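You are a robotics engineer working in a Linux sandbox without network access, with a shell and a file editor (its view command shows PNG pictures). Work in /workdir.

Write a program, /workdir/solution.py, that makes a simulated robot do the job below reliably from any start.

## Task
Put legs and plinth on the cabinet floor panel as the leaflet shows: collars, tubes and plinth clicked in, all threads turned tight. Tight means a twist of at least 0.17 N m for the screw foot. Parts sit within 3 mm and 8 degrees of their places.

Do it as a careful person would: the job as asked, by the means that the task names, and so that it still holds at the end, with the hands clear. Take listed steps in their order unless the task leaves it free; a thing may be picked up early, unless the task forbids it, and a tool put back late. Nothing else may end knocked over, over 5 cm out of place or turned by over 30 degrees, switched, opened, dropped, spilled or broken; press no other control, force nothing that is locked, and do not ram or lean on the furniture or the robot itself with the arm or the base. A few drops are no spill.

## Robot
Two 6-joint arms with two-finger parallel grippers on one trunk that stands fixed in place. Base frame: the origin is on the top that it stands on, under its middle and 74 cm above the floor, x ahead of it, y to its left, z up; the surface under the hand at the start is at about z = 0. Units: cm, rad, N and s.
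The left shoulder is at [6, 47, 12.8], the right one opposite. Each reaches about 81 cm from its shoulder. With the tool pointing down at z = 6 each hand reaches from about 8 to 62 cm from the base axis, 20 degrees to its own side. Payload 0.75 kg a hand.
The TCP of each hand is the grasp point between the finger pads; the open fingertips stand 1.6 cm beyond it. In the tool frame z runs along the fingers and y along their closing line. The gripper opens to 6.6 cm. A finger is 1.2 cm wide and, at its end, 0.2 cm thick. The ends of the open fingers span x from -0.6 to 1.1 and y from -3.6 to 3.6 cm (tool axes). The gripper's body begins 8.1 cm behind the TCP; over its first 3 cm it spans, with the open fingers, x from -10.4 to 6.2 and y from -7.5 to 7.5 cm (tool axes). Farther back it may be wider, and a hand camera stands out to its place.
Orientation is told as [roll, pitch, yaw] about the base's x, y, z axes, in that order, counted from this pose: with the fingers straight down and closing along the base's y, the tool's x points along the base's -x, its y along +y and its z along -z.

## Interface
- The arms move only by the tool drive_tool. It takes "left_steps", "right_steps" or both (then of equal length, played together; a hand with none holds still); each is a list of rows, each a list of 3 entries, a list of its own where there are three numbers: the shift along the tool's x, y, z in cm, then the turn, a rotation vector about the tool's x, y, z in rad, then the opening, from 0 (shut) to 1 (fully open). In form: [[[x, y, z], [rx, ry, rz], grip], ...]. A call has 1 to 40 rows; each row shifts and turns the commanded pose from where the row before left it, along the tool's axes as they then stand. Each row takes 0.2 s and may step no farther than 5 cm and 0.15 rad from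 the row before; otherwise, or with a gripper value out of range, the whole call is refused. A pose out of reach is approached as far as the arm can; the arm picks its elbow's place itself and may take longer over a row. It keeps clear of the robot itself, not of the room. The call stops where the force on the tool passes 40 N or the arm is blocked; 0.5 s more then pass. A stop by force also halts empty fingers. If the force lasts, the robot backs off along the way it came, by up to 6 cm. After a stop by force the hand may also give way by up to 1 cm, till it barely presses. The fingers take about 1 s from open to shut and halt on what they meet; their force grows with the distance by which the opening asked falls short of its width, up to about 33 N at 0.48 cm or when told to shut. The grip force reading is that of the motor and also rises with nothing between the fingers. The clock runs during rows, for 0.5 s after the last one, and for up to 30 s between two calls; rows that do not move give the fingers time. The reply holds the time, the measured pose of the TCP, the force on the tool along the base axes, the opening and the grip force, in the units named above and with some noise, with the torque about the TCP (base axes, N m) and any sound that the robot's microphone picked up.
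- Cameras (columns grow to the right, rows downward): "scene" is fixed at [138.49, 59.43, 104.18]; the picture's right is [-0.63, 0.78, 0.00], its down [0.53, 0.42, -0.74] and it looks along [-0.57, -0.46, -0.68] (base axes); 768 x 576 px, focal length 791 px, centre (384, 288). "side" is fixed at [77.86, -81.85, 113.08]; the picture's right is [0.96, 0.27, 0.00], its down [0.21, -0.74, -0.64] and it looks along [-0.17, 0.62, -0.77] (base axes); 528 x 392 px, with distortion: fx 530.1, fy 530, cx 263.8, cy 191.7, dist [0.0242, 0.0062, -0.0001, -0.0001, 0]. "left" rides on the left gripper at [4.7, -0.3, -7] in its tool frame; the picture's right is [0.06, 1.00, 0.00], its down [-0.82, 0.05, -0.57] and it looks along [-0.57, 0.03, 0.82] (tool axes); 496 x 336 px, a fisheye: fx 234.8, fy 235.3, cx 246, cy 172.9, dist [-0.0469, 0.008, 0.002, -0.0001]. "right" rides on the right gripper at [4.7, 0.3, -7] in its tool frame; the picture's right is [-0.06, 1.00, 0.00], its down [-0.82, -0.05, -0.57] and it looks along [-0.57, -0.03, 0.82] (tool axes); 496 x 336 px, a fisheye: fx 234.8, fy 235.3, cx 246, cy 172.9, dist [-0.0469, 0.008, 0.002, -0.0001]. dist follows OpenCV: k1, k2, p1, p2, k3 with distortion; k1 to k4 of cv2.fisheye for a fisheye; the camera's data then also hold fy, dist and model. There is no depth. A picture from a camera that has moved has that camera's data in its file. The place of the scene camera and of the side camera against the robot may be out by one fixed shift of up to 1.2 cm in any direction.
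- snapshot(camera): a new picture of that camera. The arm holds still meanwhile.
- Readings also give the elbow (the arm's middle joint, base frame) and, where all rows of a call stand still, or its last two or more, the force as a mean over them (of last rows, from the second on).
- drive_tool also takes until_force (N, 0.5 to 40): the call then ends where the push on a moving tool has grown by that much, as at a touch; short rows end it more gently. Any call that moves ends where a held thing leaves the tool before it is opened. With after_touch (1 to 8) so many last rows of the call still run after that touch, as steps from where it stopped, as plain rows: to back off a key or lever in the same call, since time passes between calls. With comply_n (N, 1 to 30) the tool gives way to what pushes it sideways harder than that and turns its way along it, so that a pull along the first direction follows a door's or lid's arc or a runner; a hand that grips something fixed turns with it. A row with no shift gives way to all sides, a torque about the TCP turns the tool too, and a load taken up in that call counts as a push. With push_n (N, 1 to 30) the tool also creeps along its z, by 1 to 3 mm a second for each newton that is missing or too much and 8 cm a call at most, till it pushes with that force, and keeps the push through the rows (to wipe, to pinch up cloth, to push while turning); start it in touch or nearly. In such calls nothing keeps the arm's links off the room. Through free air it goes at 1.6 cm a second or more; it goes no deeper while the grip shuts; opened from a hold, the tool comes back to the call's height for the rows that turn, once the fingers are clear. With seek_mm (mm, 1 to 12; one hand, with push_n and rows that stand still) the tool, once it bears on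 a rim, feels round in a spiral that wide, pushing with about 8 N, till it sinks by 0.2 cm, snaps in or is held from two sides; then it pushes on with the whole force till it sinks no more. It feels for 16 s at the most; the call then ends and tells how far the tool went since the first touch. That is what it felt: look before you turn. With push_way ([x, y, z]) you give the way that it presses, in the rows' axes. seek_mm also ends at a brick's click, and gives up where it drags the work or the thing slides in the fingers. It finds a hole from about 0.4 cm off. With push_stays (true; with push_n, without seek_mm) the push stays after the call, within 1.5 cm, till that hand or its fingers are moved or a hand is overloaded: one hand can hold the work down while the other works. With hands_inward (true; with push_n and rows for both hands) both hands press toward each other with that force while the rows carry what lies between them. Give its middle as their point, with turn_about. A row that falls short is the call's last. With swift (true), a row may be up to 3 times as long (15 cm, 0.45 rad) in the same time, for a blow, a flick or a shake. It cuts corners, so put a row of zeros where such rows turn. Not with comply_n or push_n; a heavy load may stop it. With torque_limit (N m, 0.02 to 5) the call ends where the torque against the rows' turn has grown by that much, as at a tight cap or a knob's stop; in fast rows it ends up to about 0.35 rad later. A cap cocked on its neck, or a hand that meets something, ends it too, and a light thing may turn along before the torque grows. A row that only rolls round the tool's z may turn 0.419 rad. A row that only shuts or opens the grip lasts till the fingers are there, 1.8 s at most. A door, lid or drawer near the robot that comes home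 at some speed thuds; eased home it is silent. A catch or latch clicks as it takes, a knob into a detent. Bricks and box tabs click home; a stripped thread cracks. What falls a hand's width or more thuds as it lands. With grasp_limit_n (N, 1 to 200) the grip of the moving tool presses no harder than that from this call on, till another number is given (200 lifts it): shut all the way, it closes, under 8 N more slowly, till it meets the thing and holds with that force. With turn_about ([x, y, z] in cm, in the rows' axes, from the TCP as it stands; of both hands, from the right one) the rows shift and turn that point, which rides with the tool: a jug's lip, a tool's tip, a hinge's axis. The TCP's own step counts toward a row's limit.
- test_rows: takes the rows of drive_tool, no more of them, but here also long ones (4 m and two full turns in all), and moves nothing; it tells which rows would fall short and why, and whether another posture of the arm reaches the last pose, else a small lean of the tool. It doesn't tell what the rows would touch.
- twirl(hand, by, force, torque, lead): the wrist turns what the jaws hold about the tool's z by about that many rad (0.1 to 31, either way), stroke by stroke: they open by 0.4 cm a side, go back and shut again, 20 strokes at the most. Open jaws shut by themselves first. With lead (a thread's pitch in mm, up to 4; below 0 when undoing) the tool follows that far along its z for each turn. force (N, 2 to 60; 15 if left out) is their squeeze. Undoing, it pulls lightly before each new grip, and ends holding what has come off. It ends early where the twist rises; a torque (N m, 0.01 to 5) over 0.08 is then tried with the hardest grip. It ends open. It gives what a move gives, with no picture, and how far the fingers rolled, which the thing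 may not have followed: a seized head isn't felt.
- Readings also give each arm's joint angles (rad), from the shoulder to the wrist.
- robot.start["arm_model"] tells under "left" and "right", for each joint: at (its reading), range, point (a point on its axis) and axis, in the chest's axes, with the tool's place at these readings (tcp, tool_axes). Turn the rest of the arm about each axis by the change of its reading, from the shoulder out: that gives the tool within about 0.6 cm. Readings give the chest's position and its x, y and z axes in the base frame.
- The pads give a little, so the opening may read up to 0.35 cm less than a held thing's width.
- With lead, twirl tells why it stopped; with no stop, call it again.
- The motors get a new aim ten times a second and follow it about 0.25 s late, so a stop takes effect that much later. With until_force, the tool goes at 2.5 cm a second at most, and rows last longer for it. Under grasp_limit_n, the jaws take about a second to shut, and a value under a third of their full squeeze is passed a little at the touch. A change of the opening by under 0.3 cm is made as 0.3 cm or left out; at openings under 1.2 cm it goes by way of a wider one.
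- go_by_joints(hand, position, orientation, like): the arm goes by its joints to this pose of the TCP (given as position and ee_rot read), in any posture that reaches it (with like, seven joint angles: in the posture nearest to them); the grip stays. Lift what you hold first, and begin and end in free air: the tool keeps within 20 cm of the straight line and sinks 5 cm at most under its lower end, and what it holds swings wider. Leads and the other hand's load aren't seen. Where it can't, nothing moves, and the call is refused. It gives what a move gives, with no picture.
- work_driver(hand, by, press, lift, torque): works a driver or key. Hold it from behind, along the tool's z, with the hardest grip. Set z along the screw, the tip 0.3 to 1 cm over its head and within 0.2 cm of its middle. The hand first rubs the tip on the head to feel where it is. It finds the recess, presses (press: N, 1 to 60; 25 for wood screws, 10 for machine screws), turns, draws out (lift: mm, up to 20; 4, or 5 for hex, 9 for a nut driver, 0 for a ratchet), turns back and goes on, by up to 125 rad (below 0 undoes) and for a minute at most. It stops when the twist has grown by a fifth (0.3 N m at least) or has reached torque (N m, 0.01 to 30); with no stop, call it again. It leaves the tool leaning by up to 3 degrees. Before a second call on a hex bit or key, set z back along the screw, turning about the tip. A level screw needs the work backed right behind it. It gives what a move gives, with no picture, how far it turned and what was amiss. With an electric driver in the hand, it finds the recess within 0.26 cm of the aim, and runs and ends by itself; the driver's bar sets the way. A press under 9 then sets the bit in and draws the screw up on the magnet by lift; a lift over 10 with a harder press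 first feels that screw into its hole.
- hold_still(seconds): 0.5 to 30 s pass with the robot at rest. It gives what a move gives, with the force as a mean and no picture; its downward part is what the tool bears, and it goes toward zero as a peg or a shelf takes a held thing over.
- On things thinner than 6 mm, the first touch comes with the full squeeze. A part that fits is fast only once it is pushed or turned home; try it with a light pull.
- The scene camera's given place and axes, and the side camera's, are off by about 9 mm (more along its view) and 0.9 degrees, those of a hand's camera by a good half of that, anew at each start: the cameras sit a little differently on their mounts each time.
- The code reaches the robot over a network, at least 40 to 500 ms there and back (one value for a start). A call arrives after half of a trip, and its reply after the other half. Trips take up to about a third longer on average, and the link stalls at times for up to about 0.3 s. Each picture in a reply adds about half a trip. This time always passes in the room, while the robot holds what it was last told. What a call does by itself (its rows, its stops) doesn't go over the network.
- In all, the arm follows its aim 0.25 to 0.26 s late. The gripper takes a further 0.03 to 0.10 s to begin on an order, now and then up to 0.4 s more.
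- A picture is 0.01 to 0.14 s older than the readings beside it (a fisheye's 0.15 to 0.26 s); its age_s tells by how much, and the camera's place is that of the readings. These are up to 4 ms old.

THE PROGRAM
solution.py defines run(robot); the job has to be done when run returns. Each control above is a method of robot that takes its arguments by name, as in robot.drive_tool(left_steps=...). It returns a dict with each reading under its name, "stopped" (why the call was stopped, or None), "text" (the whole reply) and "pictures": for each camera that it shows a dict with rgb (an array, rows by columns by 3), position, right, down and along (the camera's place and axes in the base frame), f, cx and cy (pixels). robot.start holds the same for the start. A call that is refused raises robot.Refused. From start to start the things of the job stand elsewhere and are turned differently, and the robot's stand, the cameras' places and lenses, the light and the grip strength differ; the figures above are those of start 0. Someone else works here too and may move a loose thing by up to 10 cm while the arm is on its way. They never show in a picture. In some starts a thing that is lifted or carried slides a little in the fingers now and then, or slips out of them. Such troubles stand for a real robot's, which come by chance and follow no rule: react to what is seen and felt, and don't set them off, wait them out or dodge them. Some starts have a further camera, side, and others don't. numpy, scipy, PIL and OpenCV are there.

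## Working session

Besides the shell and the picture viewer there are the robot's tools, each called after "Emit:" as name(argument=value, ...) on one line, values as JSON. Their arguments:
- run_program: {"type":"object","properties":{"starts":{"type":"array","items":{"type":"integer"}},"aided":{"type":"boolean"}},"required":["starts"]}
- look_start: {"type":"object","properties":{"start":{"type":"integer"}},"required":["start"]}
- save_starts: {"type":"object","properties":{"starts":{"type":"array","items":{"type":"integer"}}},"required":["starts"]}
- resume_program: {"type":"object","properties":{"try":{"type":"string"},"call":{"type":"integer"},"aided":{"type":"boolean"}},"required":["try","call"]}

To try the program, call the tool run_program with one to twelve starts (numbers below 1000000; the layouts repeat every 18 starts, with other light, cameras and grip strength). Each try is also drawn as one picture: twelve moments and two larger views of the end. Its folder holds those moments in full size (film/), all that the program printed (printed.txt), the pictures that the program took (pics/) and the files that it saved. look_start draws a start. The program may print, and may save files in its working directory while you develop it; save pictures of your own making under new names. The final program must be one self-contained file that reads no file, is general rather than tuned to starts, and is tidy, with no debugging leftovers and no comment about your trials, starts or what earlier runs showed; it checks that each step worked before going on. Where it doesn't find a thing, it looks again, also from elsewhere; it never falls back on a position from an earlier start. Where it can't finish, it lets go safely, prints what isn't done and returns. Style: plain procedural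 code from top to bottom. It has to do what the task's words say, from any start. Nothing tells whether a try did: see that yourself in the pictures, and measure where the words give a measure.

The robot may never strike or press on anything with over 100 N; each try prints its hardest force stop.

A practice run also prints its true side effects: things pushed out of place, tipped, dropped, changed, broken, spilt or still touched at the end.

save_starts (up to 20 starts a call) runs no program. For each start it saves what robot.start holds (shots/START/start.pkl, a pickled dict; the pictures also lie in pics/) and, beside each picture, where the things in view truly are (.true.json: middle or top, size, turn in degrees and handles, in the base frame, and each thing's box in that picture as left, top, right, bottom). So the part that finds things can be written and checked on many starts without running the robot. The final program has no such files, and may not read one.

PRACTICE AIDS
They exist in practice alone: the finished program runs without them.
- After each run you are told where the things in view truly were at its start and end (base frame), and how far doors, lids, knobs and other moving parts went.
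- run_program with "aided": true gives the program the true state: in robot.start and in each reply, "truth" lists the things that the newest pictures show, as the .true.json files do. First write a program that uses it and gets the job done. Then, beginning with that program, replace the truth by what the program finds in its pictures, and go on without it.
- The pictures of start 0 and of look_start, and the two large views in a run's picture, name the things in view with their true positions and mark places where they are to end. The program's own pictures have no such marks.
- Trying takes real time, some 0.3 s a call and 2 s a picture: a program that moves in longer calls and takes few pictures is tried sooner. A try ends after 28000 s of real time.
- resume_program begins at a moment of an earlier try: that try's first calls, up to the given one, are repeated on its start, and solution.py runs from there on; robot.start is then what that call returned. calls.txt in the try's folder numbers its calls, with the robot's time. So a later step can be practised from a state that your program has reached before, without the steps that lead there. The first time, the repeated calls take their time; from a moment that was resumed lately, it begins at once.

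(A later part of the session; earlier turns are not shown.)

```bash
cd /workdir; ls dev; wc -l dev/p*.py; cat dev/p8_steps.py
```

```text
an1.py
an10.py
an11.py
an12.py
an2.py
an3.py
an4.py
an5.py
an6.py
an7.py
an8.py
an9.py
ba.py
build.sh
cp.sh
devtools.py
dv.py
e1.py
e10.py
e11.py
e12.py
e13.py
e14.py
e15.py
e16.py
e17.py
e18.py
e19.py
e2.py
e20.py
e3.py
e4.py
e5.py
e6.py
e7.py
e8.py
e9.py
explore2.py
final.py
fing.py
head.txt
holes0.py
mont.py
off.py
old_screw.txt
p1_geom.py
p2_kin.py
p3_shapes.py
p4_fit.py
p4b_find.py
p5_arm.py
p6_move.py
p7_plan.py
p8_steps.py
p8t_screw.py
p8u_clips.py
p9_job.py
parts.py
plot.py
scr.py
scr2.py
seq.py
solution_035.py
sub.py
summ.py
t1.py
t10.py
t11.py
t12.py
t13.py
t14.py
t15.py
t16.py
t17.py
t18.py
t19.py
t2.py
t20.py
t21.py
t22.py
t23.py
t24.py
t25.py
t26.py
t27.py
t28.py
t29.py
t3.py
t30.py
t31.py
t32.py
t33.py
t34.py
t35.py
t36.py
t37.py
t38.py
t39.py
t4.py
t40.py
t5.py
t6.py
t7.py
t8.py
t9.py
  123 dev/p1_geom.py
   47 dev/p2_kin.py
  198 dev/p3_shapes.py
  188 dev/p4_fit.py
  184 dev/p4b_find.py
  186 dev/p5_arm.py
  229 dev/p6_move.py
  179 dev/p7_plan.py
  299 dev/p8_steps.py
  133 dev/p8t_screw.py
   66 dev/p8u_clips.py
  155 dev/p9_job.py
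   37 dev/parts.py
   23 dev/plot.py
 2047 total

# ---------------------------------------------------------------- taking and setting down

# Where a part is tried on its seat in turn: away from the shoulder, and across.
PECKS = 0.22 * np.array([(0, 0, 0), (-1, 0, 0), (1, 0, 0), (0, 1, 0), (0, -1, 0), (0, 0, 0), (-1.8, 0, 0), (-1, 1, 0), (-1, -1, 0), (1, 1, 0), (1, -1, 0)])


def above(arm, T, height):
    """T raised by a height, and drawn toward the shoulder as far as the arm's reach asks for."""
    T = shifted(T, height * UP)
    a = bearing(arm, T[:3, 3])
    return shifted(T, -max(0, stretch(arm, T) - FULL_STRETCH) * 1.1 * np.array([np.cos(a), np.sin(a), 0]))


def rise(job, arm, height):
    """Lift the hand straight up, as nearly as the arm can."""
    qs = [arm["q"]]
    for h in np.linspace(0, max(height, 0.5), int(max(height, 0.5)) + 2)[1:]:
        qs.append(inverse(arm["real"], above(arm, tool_pose(arm), h), qs[-1])[0])
    follow(job, arm, qs[1:])


def lift_clear(job, arm):
    """Lift the hand straight up till it and its load are well clear of everything."""
    heights = np.arange(3, 14)
    clear = clearances(job, arm, [above(arm, tool_pose(arm), h) for h in heights])
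    rise(job, arm, heights[np.argmax(clear >= min(3, clear.max()))])


def park(job, arm):
    p = arm["model"]["points"][1] * [1, 0.78, 0] + [35, 0, 24]
    travel(job, arm, pose(p, approach(bearing(arm, p), 0)), 0)
    arm["parked"] = True


def make_way(job, arm):
    for other in job["arms"].values():
        if other is not arm and not other["parked"]:
            park(job, other)
    arm["parked"], arm["in_step"] = False, False


def look_for(job, arm, part):
    """Look, and make sure that a loose part is still there; unless the step keeps failing, also its neighbours in plain view."""
    view = look(job, arm)
    for t in loose_parts(job):
        if (t is part or t["kind"] in KIT and t["seen"][0] > 25 and job["setbacks"] < 2) and not shows(view, t):
            raise Setback(f"a {t['kind']} is not where it was seen")


def grips(arm, kind):
    return abs(arm["width"] - GRIP_WIDTH[kind] + 0.1) < 0.4


def check_hold(arm):
    if arm["width"] < 0.6:
        raise Setback(f"a {arm['held']['kind']} has slipped out of the {arm['hand']} hand")


def take_hold(job, carry, height=6):
    """Come down on a part from a height with open fingers, and grip it."""
    arm, part, azimuth, tilt = carry["arm"], carry["part"], carry["from"], carry["tilt"]
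    kind = part["kind"]
    make_way(job, arm)
    arm["grip"] = opening(kind) / FULL_WIDTH
    travel(job, arm, above(arm, grasp_poses(kind, part["T"], azimuth, tilt), height))
    look_for(job, arm, part)
    follow(job, arm, line_to(arm, above(arm, grasp_poses(kind, part["T"], azimuth, tilt), 3)), 1)
    look_for(job, arm, part)
    trim(job, arm, PAD, above(arm, grasp_poses(kind, part["T"], azimuth, tilt), 3) @ PAD, np.array([0.3, 0.3, 1, 0.05, 0.05, 0.05]), tries=3)
    follow_on(job, arm, line_to(arm, grasp_poses(kind, part["T"], azimuth, tilt)), 1)
    look_for(job, arm, part)
    trim(job, arm, PAD, grasp_poses(kind, part["T"], azimuth, tilt) @ PAD, np.array([0.2, 0.2, 0.2, 0.025, 0.025, 0.04]))
    set_grip(job, arm, 0, 1, grasp_limit_n=200)
    if not grips(arm, kind):
        raise Setback(f"the {arm['hand']} hand has no proper hold of a {kind}")
    arm["held"], arm["in_hand"], part["held"] = part, centred(kind, inv(tool_pose(arm)) @ part["T"]), True
    arm["as_taken"], arm["carry"] = arm["in_hand"], dict(carry, source=part["T"])
    trace("took", arm, kind, arm["width"], part["seen"], arm["in_hand"][:3, 3])


def let_go(job, arm):
    part = arm["held"]
    bear_down(job, arm, arm["q"], part["T"][:3, 3], 0, 0)
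    arm["held"], part["held"] = None, False
    set_grip(job, arm, opening(part["kind"]))


def turned_to_suit(carry, goal):
    """The goal of a round part turned about its axis, so that the hand gets there from the planned side."""
    if carry["part"]["kind"] not in ROUND:
        return goal
    along = inv(carry["arm"]["in_hand"])[:3, 1]
    return pose(goal[:3, 3], rot(UP * (yaw_of(goal) + carry["to"] + np.pi / 2 - np.arctan2(along[1], along[0]))))


def bring_over(job, carry, goal, height):
    """Bring the held part to a height over a pose."""
    arm = carry["arm"]
    travel(job, arm, above(arm, turned_to_suit(carry, goal) @ inv(arm["in_hand"]), height))
    check_hold(arm)


def land(job, arm, goal, allowed, depth):
    """Line the held part up over a pose and lower it by the shoulder, to a depth under it if nothing is in the way."""
    follow(job, arm, line_to(arm, shifted(goal @ inv(arm["in_hand"]), 0.8 * UP)), 1)
    trim(job, arm, arm["in_hand"], goal, allowed, True)
    weight, friction = slack(arm, arm["q"])
    aim = arm["aim"].copy()
    aim[1] = (lowered_to(arm, arm["in_hand"], goal[2, 3] - depth) + weight + friction)[1] + 0.005
    arm["way"][1] = 1
    drive(job, arm, [aim], 1, 0.2)
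    trace("landed", arm, arm["held"]["kind"], gap(arm["held"]["T"], goal))
    check_hold(arm)


def set_down(job, carry):
    """Stand the held part on a free spot."""
    arm, part = carry["arm"], carry["part"]
    bring_over(job, carry, carry["goal"], 3)
    succeeds(look_at_held, job, arm)
    goal = turned_to_suit(carry, carry["goal"])
    land(job, arm, goal, np.array([0.4, 0.4, 0.4, 0.025, 0.025, 0.05]), 0.3)
    for _ in range(2):
        if part["T"][2, 3] > goal[2, 3] + 0.2:
            drive(job, arm, [arm["aim"] + 0.01 * SHOULDER], 2)
    if part["T"][2, 3] > goal[2, 3] + 1:
        job["kept_clear"].append(thing("tube", goal))
        raise Setback(f"something lies where a {part['kind']} was to stand")
    let_go(job, arm)
    part["T"] = pose(np.r_[part["T"][:2, 3], goal[2, 3]], rot(UP * yaw_of(part["T"])))
    part["spread"] = level(0.3, 1e-3 if part["kind"] in ROUND else 0.04)
    lift_clear(job, arm)


# ---------------------------------------------------------------- putting parts in their seats

# The covariance of a clip's pose on its tube.
ON_TUBE = covariance([0.03, 0.03, 0.1], [1e-3, 1e-3, 0.05])


def seat(job, kind, hole, height=None):
    """Where a part belongs, or that pose at another height over the panel."""
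    panel = job["panel"]["T"]
    height = HOME[kind] if height is None else height
    if kind != "plinth":
        return panel @ pose(HOLES[hole] + height * UP)
    a, b = (put(inv(panel) @ part_in(job, "clip", h)["T"], SOCKET) for h in (0, 2))
    return panel @ pose(np.r_[(a + b)[:2] / 2, height], rot(UP * np.arctan2(a[0] - b[0], b[1] - a[1])))


def part_in(job, kind, hole):
    return next((t for t in job["things"] if t["kind"] == kind and t.get("hole") == hole), None)


def unsettle_panel(job):
    job["panel"]["spread"] = job["panel"]["spread"] + level(0.25, 0.015)


def press_home(job, arm, goal, clicks):
    """Press the held part down harder and harder, till the job's count of clicks has passed `clicks`, and ease off.

    The elbow's aim is eased so that the force that is read stays upright."""
    hand = arm["hand"]
    reply = bear_down(job, arm, solve(arm, goal @ inv(arm["in_hand"])), goal[:3, 3], 4, 2)
    out = np.array([np.cos(bearing(arm, goal[:3, 3])), np.sin(bearing(arm, goal[:3, 3])), 0])
    for force in (9, 14, 19, 23, 26, 29, 31, 33, 35, 36, 37, 37, 37):
        if job["snaps"] > clicks or reply["stopped"]:
            break
        read = np.array(reply[hand + "_mean force"])
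        trace("press", arm, gap(arm["held"]["T"], goal)[:3], read)
        J = slopes_at(arm, arm["q"], arm["in_hand"])[1]
        torque = -J[2] * np.clip(force - read[2], -3, 7) + 0.7 * (out @ J[:3]) * (read @ out) * [0, 1, 1, 0, 0, 0]
        reply = drive(job, arm, [arm["aim"] + torque / 100 / STIFFNESS], 3)
    trace("pressed", arm, job["snaps"] - clicks, gap(arm["held"]["T"], goal)[:3], reply.get(hand + "_mean force"))
    bear_down(job, arm, arm["q"], goal[:3, 3], 0)


def press_plinth(job, arm, clicks):
    """Press the hooked-in plinth home. It swings lengthwise with its clips and clicks only near the middle, so try to either side."""
    plinth = arm["held"]
    for aside in (0, 0.3, -0.3, 0.6, -0.6):
        goal = plinth["T"] @ pose([0, put(inv(plinth["T"]) @ job["panel"]["T"], [0, aside, 0])[1], 0])
        trim(job, arm, arm["in_hand"], goal, np.array([0.1, 0.1, 0.2, 0.02, 0.02, 0.02]), tries=4)
        press_home(job, arm, goal, clicks)
        if job["snaps"] > clicks:
            return
    raise Setback("the plinth does not click in")


def goes_in(job, arm, entry, peck):
    """Lower the held part on the mouth of a seat, a peck aside, and tell whether it has gone in."""
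    part = arm["held"]
    turns = [0.01, 0.02, 0.004] if part["kind"] == "plinth" else [0.02, 0.02, 0.1 if part["kind"] in ROUND else 0.015]
    land(job, arm, shifted(entry, rot(UP * bearing(arm, entry[:3, 3])) @ peck), np.r_[0.08, 0.08, 0.08, turns], 0.6)
    unsettle_panel(job)
    for _ in range(2):
        if part["T"][2, 3] > entry[2, 3] - 0.45:
            drive(job, arm, [arm["aim"] - 0.04 * slopes_at(arm, arm["q"], arm["in_hand"])[1][2] / STIFFNESS], 2)
            trace("pushed", arm, gap(part["T"], entry))
    return part["T"][2, 3] < entry[2, 3] - 0.42


def back_out(job, arm, entry):
    bear_down(job, arm, arm["q"], entry[:3, 3], 0, 0)
    rise(job, arm, entry[2, 3] + 1.5 - arm["held"]["T"][2, 3])


def put_in(job, carry, hole):
    """Lead the held part into its seat, peck by peck, and take it as far down as it goes."""
    arm, part = carry["arm"], carry["part"]
    kind, clicks = part["kind"], job["snaps"]
    for n, peck in enumerate(PECKS):
        bring_over(job, carry, seat(job, kind, hole, MOUTH[kind]), 2 if n else 3)
        if peck.any():
            look(job, arm)
        else:
            look_at_held(job, arm)
        trace("checkpoint", arm, job, f"{kind}{hole}_{n}", carry)
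        entry = turned_to_suit(carry, seat(job, kind, hole, MOUTH[kind]))
        if goes_in(job, arm, entry, peck):
            goal = turned_to_suit(carry, seat(job, kind, hole, HOME[kind] + THREAD * (kind == "foot")))
            follow(job, arm, line_to(arm, goal @ inv(arm["in_hand"]), 0.5), 1)
            trace("lowered", arm, gap(part["T"], goal))
            if kind in ("clip", "foot"):
                bear_down(job, arm, solve(arm, goal @ inv(arm["in_hand"])), goal[:3, 3], 2)
                trace("lowered", arm, gap(part["T"], goal))
                if part["T"][2, 3] < goal[2, 3] + 0.35:
                    return goal
            elif kind == "plinth" and part["T"][2, 3] < goal[2, 3] + 0.45:
                press_plinth(job, arm, clicks)
            else:
                press_home(job, arm, goal, clicks)
        if job["snaps"] > clicks and kind not in ("clip", "foot"):
            return turned_to_suit(carry, seat(job, kind, hole))
        back_out(job, arm, entry)
    raise Setback(f"a {kind} does not go into its seat")


def put_back_plinth(job, carry):
    """Lead the held plinth back into the slots of its stand."""
    arm, entry = carry["arm"], shifted(carry["source"], SLOT_DEPTH * UP)
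    for peck in PECKS:
        bring_over(job, carry, entry, 2)
        succeeds(look if peck.any() else look_at_held, job, arm)
        if goes_in(job, arm, entry, 0.7 * peck):
            follow(job, arm, line_to(arm, carry["source"] @ inv(arm["in_hand"]), 0.5), 1)
            trace("lowered", arm, gap(carry["part"]["T"], carry["source"]))
            let_go(job, arm)
            carry["part"]["T"], carry["part"]["spread"] = carry["source"], level(0.2, 0.005)
            return lift_clear(job, arm)
        back_out(job, arm, entry)
    raise Setback("the plinth does not go back into its stand")


def askew(job, clip):
    """The turn that would point a clip's lug at the plinth's edge."""
    return wrap(yaw_of(job["panel"]["T"]) - yaw_of(clip["T"]))


def straighten_clip(job, arm):
    """Turn the held clip on its tube till its lug points at the plinth's edge."""
    clip = arm["held"]
    for _ in range(3):
        look_at_held(job, arm)
        off = askew(job, clip)
        trace("clip off", arm, np.degrees(off))
        if abs(off) < 0.012:
            break
        trim(job, arm, arm["in_hand"], nudged(clip["T"], np.r_[0, 0, 0, UP * off]), np.array([0.1, 0.1, 0.1, 0.02, 0.02, 0.006]), tries=3)


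def leave_in_seat(job, arm, hole, height):
    part = arm["held"]
    let_go(job, arm)
    part["T"], part["hole"] = pose(np.r_[seat(job, part["kind"], hole)[:2, 3], height], rot(UP * yaw_of(part["T"]))), hole
    if part["kind"] == "clip":
        refit(look(job, arm), part, ON_TUBE)
        trace("clip is", arm, gap(part["T"], seat(job, "clip", hole)))
    lift_clear(job, arm)


def fit_part(job, kind, hole):
    """Bring a loose part of a kind to a hole's leg, by as many carries as it takes, and leave it in its seat."""
    for _ in range(6):
        carry = next_carry(job, loose_parts(job, kind), seat(job, kind, hole))
        arm = carry["arm"]
        trace("carry", arm, carry)
        take_hold(job, carry)
        lift_clear(job, arm)
        check_hold(arm)
        if not carry["last"]:
            set_down(job, carry)
            continue
        goal = put_in(job, carry, hole)
        if kind == "clip":
            straighten_clip(job, arm)
        return leave_in_seat(job, arm, hole, goal[2, 3])
    raise Setback(f"a {kind} does not get to its place")
```

```bash
cd /workdir; cat dev/p5_arm.py dev/p6_move.py
```

```text
# ---------------------------------------------------------------- knowing where a hand really is

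class Setback(Exception):
    """A step went otherwise than planned."""


def succeeds(action, *arguments):
    """Carry out an action, and tell of any trouble instead of passing it on."""
    try:
        action(*arguments)
        return True
    except Exception as trouble:
        print(f"Setback: {trouble}.")
        trace("exception", None, trouble)
        return False


HANDS = ("left", "right")
FULL_WIDTH = 6.6
# What is unknown of an arm: its joints' offsets, a nudge of its base and a nudge of its tool.
ARM_SPREAD = np.r_[0.015, 0.025, 0.04, 0.06, 0.06, 0.06, 2.0, 2.0, 1.5, 0.008, 0.008, 0.02, [0.3] * 3, [0.015] * 3]


def corrected_model(model, errors):
    base = nudged(pose(model["points"][1]), errors[6:12]) @ pose(-model["points"][1])
    return {"at": model["at"] - errors[:6], "range": model["range"], "points": put(base, model["points"]),
            "axes": model["axes"] @ base[:3, :3].T, "tool": base @ model["tool"] @ pose(errors[12:15], rot(errors[15:]))}


def new_arm(start, hand):
    model = arm_from_model(start["arm_model"][hand], frame(start["chest position"], start["chest axes"]))
    q = inverse(model, read_pose(start, hand), read_joints(start, hand))[0]
    mount = inv(read_pose(start, hand)) @ camera_pose(start["pictures"][hand])
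    return {"hand": hand, "model": model, "real": model, "errors": np.zeros(18), "doubt": np.diag(ARM_SPREAD ** 2),
            "q": q, "aim": q, "q_seen": q, "told_mount": mount, "mount": mount, "width": start[hand + "_width"],
            "grip": 1.0, "held": None, "in_hand": None, "as_taken": None, "way": np.zeros(6), "in_step": False, "parked": False,
            "gain": 1.0, "carry": None, "rounding": np.eye(4)}


def tool_pose(arm):
    return forward(arm["real"], arm["q"])[0]


def note(job, reply):
    """Take over the readings of a reply."""
    for arm in job["arms"].values():
        arm["q"] = inverse(arm["model"], read_pose(reply, arm["hand"]), read_joints(reply, arm["hand"]))[0]
        arm["width"] = reply[arm["hand"] + "_width"]
        if arm["held"] is not None:
            arm["held"]["T"] = tool_pose(arm) @ arm["in_hand"]
    job["snaps"] += sum(line.startswith("heard") and ("snap" in line or "click" in line) for line in reply["text"].split("\n"))
    return reply


def camera_slopes(arm):
    C = tool_pose(arm) @ arm["mount"]
    return np.stack([gap(forward(corrected_model(arm["model"], arm["errors"] + 1e-4 * e), arm["q"])[0] @ arm["mount"], C) * 1e4
                     for e in np.eye(18)], 1)


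def snapshot(job, camera):
    return picture(job["robot"].snapshot(camera=camera)["pictures"][camera])


def look(job, arm):
    """Take a picture with the hand's camera and fit the hand's pose, the panel and the loose parts to it.

    Returns the view: the picture, its camera's pose and all that it may show."""
    pic = snapshot(job, arm["hand"])
    arm["q"] = inverse(arm["model"], camera_pose(pic) @ inv(arm["told_mount"]), arm["q"])[0]
    moved = min(1.0, np.linalg.norm(arm["q"] - arm["q_seen"]))
    arm["doubt"][12:, 12:] += covariance(0.05, 0.002) * (moved + 0.05)
    arm["q_seen"] = arm["q"]
    H = camera_slopes(arm)
    spread = H @ arm["doubt"] @ H.T + covariance(0.02, 0.001)
    guess = tool_pose(arm) @ arm["mount"]
    if arm["held"] is not None:
        arm["held"]["T"] = tool_pose(arm) @ arm["in_hand"]
    things = job["things"] + fingers(tool_pose(arm), arm["width"])
    used = [k for k, t in enumerate(job["things"]) if not t.get("held")]
    C, reaches, least_share = guess, (8, 5, 3, 2, 2), 0.19
    if np.trace(spread[3:, 3:]) > 0.015 ** 2:
        C, reaches, least_share = align_roughly(pic, guess, things, spread), (12, 8, 5, 3, 2, 2), 0.33
        things = job["things"] + fingers(C @ inv(arm["mount"]), arm["width"])
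    judge_light(pic, C, things, arm["gain"])
    free = {k: things[k]["spread"] for k in used if "spread" in things[k] and "hole" not in things[k]}
    C, after, seen = fit(pic, C, things, spread, free, used, reaches)
    trace("look", arm, pic, C, things, seen, gap(C, guess))
    if share(seen) < least_share:
        arm["doubt"] += np.diag(ARM_SPREAD ** 2) / 4
        raise Setback(f"the {arm['hand']} hand's picture does not match the kit")
    for j, k in enumerate(free):
        things[k]["spread"] = after[6 + 6 * j:12 + 6 * j, 6 + 6 * j:12 + 6 * j] + level(0.03, 1e-4 if things[k]["kind"] in ROUND else 0.003)
    for t, counts in zip(things, seen):
        t["seen"] = counts
    gain = arm["doubt"] @ H.T @ np.linalg.inv(spread)
    arm["errors"] = arm["errors"] + gain @ gap(C, guess)
    arm["doubt"] = arm["doubt"] - gain @ (spread - after[:6, :6]) @ gain.T
    arm["real"], arm["gain"] = corrected_model(arm["model"], arm["errors"]), pic["gain"]
    return pic, C, job["things"] + fingers(C @ inv(arm["mount"]), arm["width"])


def look_from_afar(job, camera):
    """Take a picture with a fixed camera and fit that camera's pose and the panel's to it. Returns the view."""
    pic, things = snapshot(job, camera), list(job["things"])
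    judge_light(pic, camera_pose(pic), things)
    used = [k for k, t in enumerate(things) if not t.get("held")]
    C, _, seen = fit(pic, camera_pose(pic), things, covariance(2, 0.025), {0: job["panel"]["spread"]}, used, (24, 16, 12, 8, 5, 3, 2, 2))
    trace("look", None, pic, C, things, seen, gap(C, camera_pose(pic)))
    judge_light(pic, C, things)
    return pic, C, things


def number_of(things, part):
    return next(k for k, t in enumerate(things) if t is part)


def traced_share(pic, C, things, part):
    """The share of a part's outline along which the picture changes, however the part is lit."""
    edges, steps = visible_edges(pic, C, things, [number_of(things, part)]), np.arange(-6, 6.1, 0.5)
    if len(edges["uv"]) < 5:
        return 0.0
    line = np.log(sample(cv2.GaussianBlur(pic["image"], (0, 0), 0.8), edges["uv"][:, None] + edges["normal"][:, None] * steps[:, None]) + 15)
    change = np.linalg.norm(line[:, 4:] - line[:, :-4], axis=2)
    near = change[:, np.abs(steps[2:-2]) <= 1.5].max(1)
    return np.average((near > 0.06) & (near > 0.7 * change.max(1)), weights=edges["weight"])


def black_share(pic, C, things, part):
    """The share of a part's body that the picture shows black."""
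    uv = project(pic, put(inv(C) @ part["T"], outline(part, C[:3, 3])[:, :3]))
    uv = np.stack(np.meshgrid(*np.linspace(uv.min(0), uv.max(0), 40).T), -1)
    own = (render(pic, C, things, uv)[2] == number_of(things, part)) & in_picture(pic, uv)
    own = cv2.erode(own.astype(np.uint8), np.ones((3, 3))) > 0
    return np.sum(sample(pic["image"], uv).mean(2)[own] < 72 * pic["gain"].mean()) / max(own.sum(), 100)


def shows(view, part):
    """Whether a view shows the part where it is believed to be: by its edges' colours, or in shadow by its body or outline."""
    trace("shows", None, part["kind"], part["seen"])
    return (part["seen"][1] > max(6, 0.5 * part["seen"][0]) or part["kind"] in ROUND and black_share(*view, part) > 0.8
            or traced_share(*view, part) > (0.4 if part["kind"] == "plinth" else 0.6))


def refit(view, part, spread, reaches=(20, 14, 9, 6, 4, 3, 2, 2)):
    """Fit one part's pose to a view. Returns the covariance of that pose."""
    pic, C, things = view
    before = part["T"]  # dev
    k = number_of(things, part)
    _, after, seen = fit(pic, C, things, covariance(1e-3, 1e-4), {k: spread}, [k], reaches)
    part["seen"] = seen[k]
    trace("refit", None, pic, C, things, seen, gap(part["T"], before))
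    return after[6:, 6:]


def slide_spread(tool, part):
    """The covariance of a held part's pose: it may slide between the pads and pivot about them, and a clip may turn."""
    T = part["T"]
    lever = T[:3, 3] - (tool @ PAD)[:3, 3]
    ways = [np.r_[tool[:3, i] * s, 0, 0, 0] for i, s in enumerate((0.2, 0.04, 0.2))]
    ways += [np.r_[np.cross(tool[:3, i], lever), tool[:3, i]] * s for i, s in enumerate((0.006, 0.06, 0.006))]
    ways += [np.r_[0, 0, 0, T[:3, 2]] * 0.04 * (part["kind"] == "clip")]
    return np.array(ways).T @ np.array(ways)


def centred(kind, in_hand):
    """A part's pose in the hand after the fingers have drawn it to their middle and set it square to them."""
    if kind == "plinth":
        turn = np.cross(in_hand[:3, 0], np.array([0, np.sign(in_hand[1, 0]), 0]))
    else:
        turn = np.cross(in_hand[:3, 2], [0, -in_hand[1, 2], 0])
    at = put(in_hand, GRIP_AT[kind])
    return pose(at * [1, 0, 1], rot(turn)) @ pose(-at) @ in_hand


def look_at_held(job, arm):
    """Look, and measure how the held part sits in the fingers."""
    part = arm["held"]
    view = look(job, arm)
    tool = view[1] @ inv(arm["mount"])
    part["T"] = tool @ arm["as_taken"]
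    spread = refit(view, part, slide_spread(tool, part))
    if part["kind"] == "plinth":
        refit(look_from_afar(job, "scene"), part, spread + covariance(0.01, 1e-4), (5, 3, 2, 2))
    arm["in_hand"] = inv(tool) @ part["T"]
# ---------------------------------------------------------------- moving soft joints

SHOULDER = np.eye(6)[1]
STIFFNESS = np.array([105.0, 260.0, 330.0, 38.0, 100.0, 5.0])


def rows_through(arm, aims, rest=0, pace=1.0):
    """The rows that take the commanded pose through the given joint angles, with `rest` still rows at the end.

    Each row is rounded as the robot takes it and makes up for the rounding before, so that no error gathers."""
    rows, T = [], forward(arm["model"], arm["aim"])[0] @ arm["rounding"]
    for aim in aims:
        start = arm["aim"]
        rates = np.array([forward(arm["model"], q)[1] @ (aim - start) for q in np.linspace(start, aim, 5)])
        shift, turn = np.linalg.norm(rates.reshape(-1, 2, 3), axis=2).max(0)
        n = int(max(shift / 3.2, turn / 0.11, np.abs(aim - start).max() / 0.11) / pace) + 1
        for i in range(1, n + 1):
            step = inv(T) @ forward(arm["model"], start + (aim - start) * i / n)[0]
            rows.append([step[:3, 3].round(2).tolist(), rotvec(step[:3, :3]).round(3).tolist(), arm["grip"]])
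            T = T @ pose(rows[-1][0], rot(rows[-1][1]))
        arm["aim"], arm["rounding"] = aim, inv(forward(arm["model"], aim)[0]) @ T
    return rows + [[[0, 0, 0], [0, 0, 0], arm["grip"]]] * rest


def play(job, arm, rows, **options):
    for i in range(0, len(rows), 40):
        try:
            reply = note(job, job["robot"].drive_tool(**{arm["hand"] + "_steps": rows[i:i + 40]}, **options))
        except job["robot"].Refused as refusal:
            arm["aim"], arm["in_step"] = arm["q"], False
            raise Setback(refusal)
        trace("drive", arm, reply)
        if reply["stopped"]:
            arm["aim"], arm["in_step"] = arm["q"], False
            break
    return reply


def drive(job, arm, aims, rest=0, pace=1.0, **options):
    return play(job, arm, rows_through(arm, aims, rest, pace), **options)


def get_in_step(job, arm):
    """Command a whole pose once, so that the program knows exactly where the rows' steps begin."""
    T = forward(arm["model"], arm["aim"])[0]
    try:
        note(job, job["robot"].go_by_joints(hand=arm["hand"], position=T[:3, 3].tolist(), like=np.insert(arm["aim"], 2, 0).tolist(),
                                            orientation=Rotation.from_matrix(T[:3, :3] @ TOOL_DOWN).as_euler("xyz").tolist()))
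        arm["in_step"] = True
    except job["robot"].Refused as refusal:
        print(f"Going on from the readings: {refusal}")


def set_grip(job, arm, width, rest=1, **options):
    arm["grip"] = float(np.clip(width / FULL_WIDTH, 0, 1))
    return drive(job, arm, [], rest, **options)


def slack(arm, q):
    """How far each joint's aim must lie from q to bear the arm's weight, and how far beyond that to overcome friction."""
    T = forward(arm["model"], q)[0]
    wrist = T[:3, 3] - 16 * T[:3, 2] - arm["model"]["points"][1]
    r = np.hypot(wrist[0], wrist[1])
    return (-np.array([0, 0.007 + 0.0004 * r, 0.006 + 0.00012 * r, 0, -0.002, 0]),
            np.array([0.002, 0.009 + 0.00027 * r, 0.008, 0.003, 0.004, 0.003]))


def leading_aims(arm, qs):
    """The aims for going from the first of the given joint angles through the others, each leading by the joint's friction."""
    aims = []
    for before, q in zip(qs, qs[1:]):
        weight, friction = slack(arm, q)
        arm["way"] = np.where(np.abs(q - before) > 0.002, np.sign(q - before), arm["way"])
        aims.append(q + weight + arm["way"] * friction)
    return aims


def follow(job, arm, qs, rest=0):
    return drive(job, arm, leading_aims(arm, [arm["q"]] + qs), rest)


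def follow_on(job, arm, qs, rest=0):
    """Like follow, but keeping what the joints, all but the shoulder, have lately needed beyond their usual lead."""
    weight, friction = slack(arm, arm["q"])
    beyond = (arm["aim"] - arm["q"] - weight - arm["way"] * friction) * (1 - SHOULDER)
    return drive(job, arm, [aim + beyond for aim in leading_aims(arm, [arm["q"]] + qs)], rest)


def solve(arm, T, near=None):
    q, short = inverse(arm["real"], T, arm["q"] if near is None else near)
    if not short < 1.5:
        raise Setback(f"the {arm['hand']} arm does not reach {T[:3, 3].round(1)}")
    return q


def line_to(arm, T, step=1.0):
    """Joint angles along the straight line from the tool's pose to T."""
    now, q, qs = tool_pose(arm), arm["q"], []
    d = gap(T, now)
    n = int(max(np.linalg.norm(d[:3]) / step, np.linalg.norm(d[3:]) / 0.1)) + 1
    for i in range(1, n + 1):
        q = solve(arm, nudged(now, d * i / n), q)
        qs.append(q)
    return qs


def slopes_at(arm, q, in_hand):
    """The pose of a frame that rides with the tool, and its Jacobian."""
    T, J = forward(arm["real"], q)
    P = T @ in_hand
    return P, np.vstack([J[:3] + np.cross(J[3:].T, P[:3, 3] - T[:3, 3]).T, J[3:]])


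def lowered_to(arm, in_hand, height):
    """The joint angles at which the shoulder alone has brought a frame in the hand to a height."""
    q = arm["q"]
    for _ in range(3):
        P, J = slopes_at(arm, q, in_hand)
        q = q + SHOULDER * (height - P[2, 3]) / J[2, 1]
    return q


def trim(job, arm, in_hand, goal, allowed, landing=False, tries=5):
    """Bring a frame in the hand to its goal by small moves, made as far as may be by the joints that stick least.

    With `landing` it is only lined up, so that lowering the shoulder will bring it there. Returns what is left of the way."""
    for attempt in range(tries + 1):
        P, J = slopes_at(arm, lowered_to(arm, in_hand, goal[2, 3]) if landing else arm["q"], in_hand)
        e = gap(goal, P)
        trace("trim", arm, e)
        if np.abs(e / allowed).max() < 1 or attempt == tries:
            return e
        A, moving = J / allowed[:, None], np.ones(6, bool)
        for j, least in ((1, 0 if landing else 0.012), (0, 0.003), (2, 0.004), (3, 0.0015), (4, 0.0015), (5, 0.003), (5, 0)):
            step = np.linalg.solve((A * moving).T @ (A * moving) + np.diag([2e4, 3e3, 3e3, 500, 500, 500]), (A * moving).T @ (e / allowed))
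            moving[j] &= abs(step[j]) >= least
        if landing:
            step[1] = 0
        way = np.where(step != 0, np.sign(step), arm["way"])
        way[1] = np.sign(step[1])
        aim = arm["aim"] + step + (way - arm["way"]) * slack(arm, arm["q"])[1]
        arm["way"] = way
        drive(job, arm, [aim], 1)


def bear_down(job, arm, q, point, force, rest=1):
    """Aim so that the hand, held at q, presses straight down on a point with about that force."""
    T, J = forward(arm["real"], q)
    torque = -force * (J[2] + J[3:].T @ np.cross(point - T[:3, 3], UP)) / 100
    weight, friction = slack(arm, q)
    arm["way"] = SHOULDER * (force > 0)
    return drive(job, arm, [q + weight + arm["way"] * friction + torque / STIFFNESS], rest, 0.5)


def approach(azimuth, tilt):
    """The tool's axes when it points down and, by `tilt`, toward `azimuth`, with the fingers closing level."""
    return Rotation.from_euler("ZY", np.stack(np.broadcast_arrays(azimuth, -tilt), -1)).as_matrix() @ TOOL_DOWN


def bearing(arm, p):
    d = np.asarray(p)[:2] - arm["real"]["points"][1][:2]
    return np.arctan2(d[1], d[0])


def to_wrist(arm, T):
    """The way from the shoulder to the wrist with the tool at T."""
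    wrist = put(inv(arm["real"]["tool"]), arm["real"]["points"][4])
    return T[..., :3, :3] @ wrist + T[..., :3, 3] - arm["real"]["points"][1]


def stretch(arm, T):
    return np.linalg.norm(to_wrist(arm, T), axis=-1)


def posture(arm, T):
    """With the tool at T: the level direction in which the arm reaches out, and the slopes of its upper arm and forearm."""
    w = to_wrist(arm, T)
    links = np.linalg.norm(np.diff(arm["real"]["points"][[1, 2, 4]], axis=0), axis=1).sum()
    slope, fold = np.arcsin(unit(w)[..., 2]), np.arccos(np.minimum(stretch(arm, T) / links, 1))
    return unit(w * [1, 1, 0]), slope + fold, slope - fold


def elbow_clearance(job, arm, T):
    """How far the upper arm's outer end stays from the leaflet's room with the tool at T."""
    out, slope, _ = posture(arm, T)
    along = out * np.cos(slope)[..., None] + UP * np.sin(slope)[..., None]
    return np.min([distance(job["kept_clear"], arm["real"]["points"][1] + r * along) for r in (24, 30)], 0)


def wrist_bend(arm, T):
    """How far the wrist stays from straight, where it could not turn freely, while the tool comes down to T."""
    (out, _, slope), z = posture(arm, T), T[..., :3, 2]
    pitch = (z * out).sum(-1) * np.sin(slope) - z[..., 2] * np.cos(slope)
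    return np.hypot(np.cross(out, z)[..., 2], np.maximum(pitch, 0)) * (pitch > -0.2)


def held_points(arm):
    if arm["held"] is None:
        return np.zeros((0, 3))
    return put(arm["in_hand"], outline(arm["held"], np.array([0, 0, 1e3]))[::4, :3])


def obstacles(job, *but):
    return [t for t in job["things"] + job["kept_clear"] if not t.get("held") and not any(t is b for b in but)]


def clearances(job, arm, poses):
    """How far the hand and its load stay from everything at each of the tool's poses."""
    points = np.vstack([hand_points(max(arm["width"], arm["grip"] * FULL_WIDTH)), held_points(arm)])
    return distance(obstacles(job), np.array([put(T, points) for T in poses])).min(1)


def path_clearance(job, arm, qs):
    steps = [qs[0]] + [a + (b - a) * f for a, b in zip(qs, qs[1:])
                       for f in np.linspace(0, 1, int(np.abs(b - a).max() / 0.05) + 2)[1:]]
    return clearances(job, arm, [forward(arm["real"], q)[0] for q in steps]).min()


def travel(job, arm, T, rest=1, margin=2.5):
    """Go to T by the joints, raising the arm on the way as far as is needed to stay clear, and come down at the end."""
    if not arm["in_step"]:
        get_in_step(job, arm)
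    start, goal = arm["q"], solve(arm, T, np.array([bearing(arm, T[:3, 3]), 0.5, 1.2, 0, 1.2, 0]))
    margin = min(margin, path_clearance(job, arm, [start]) - 0.3, path_clearance(job, arm, [goal]) - 0.3)
    for lift in np.arange(0.05, 0.5, 0.05):
        qs = [start - (lift - 0.05) * SHOULDER, goal - lift * SHOULDER, goal][int(lift < 0.06):]
        if path_clearance(job, arm, [start] + qs) > margin:
            break
    return follow(job, arm, qs, rest)
```

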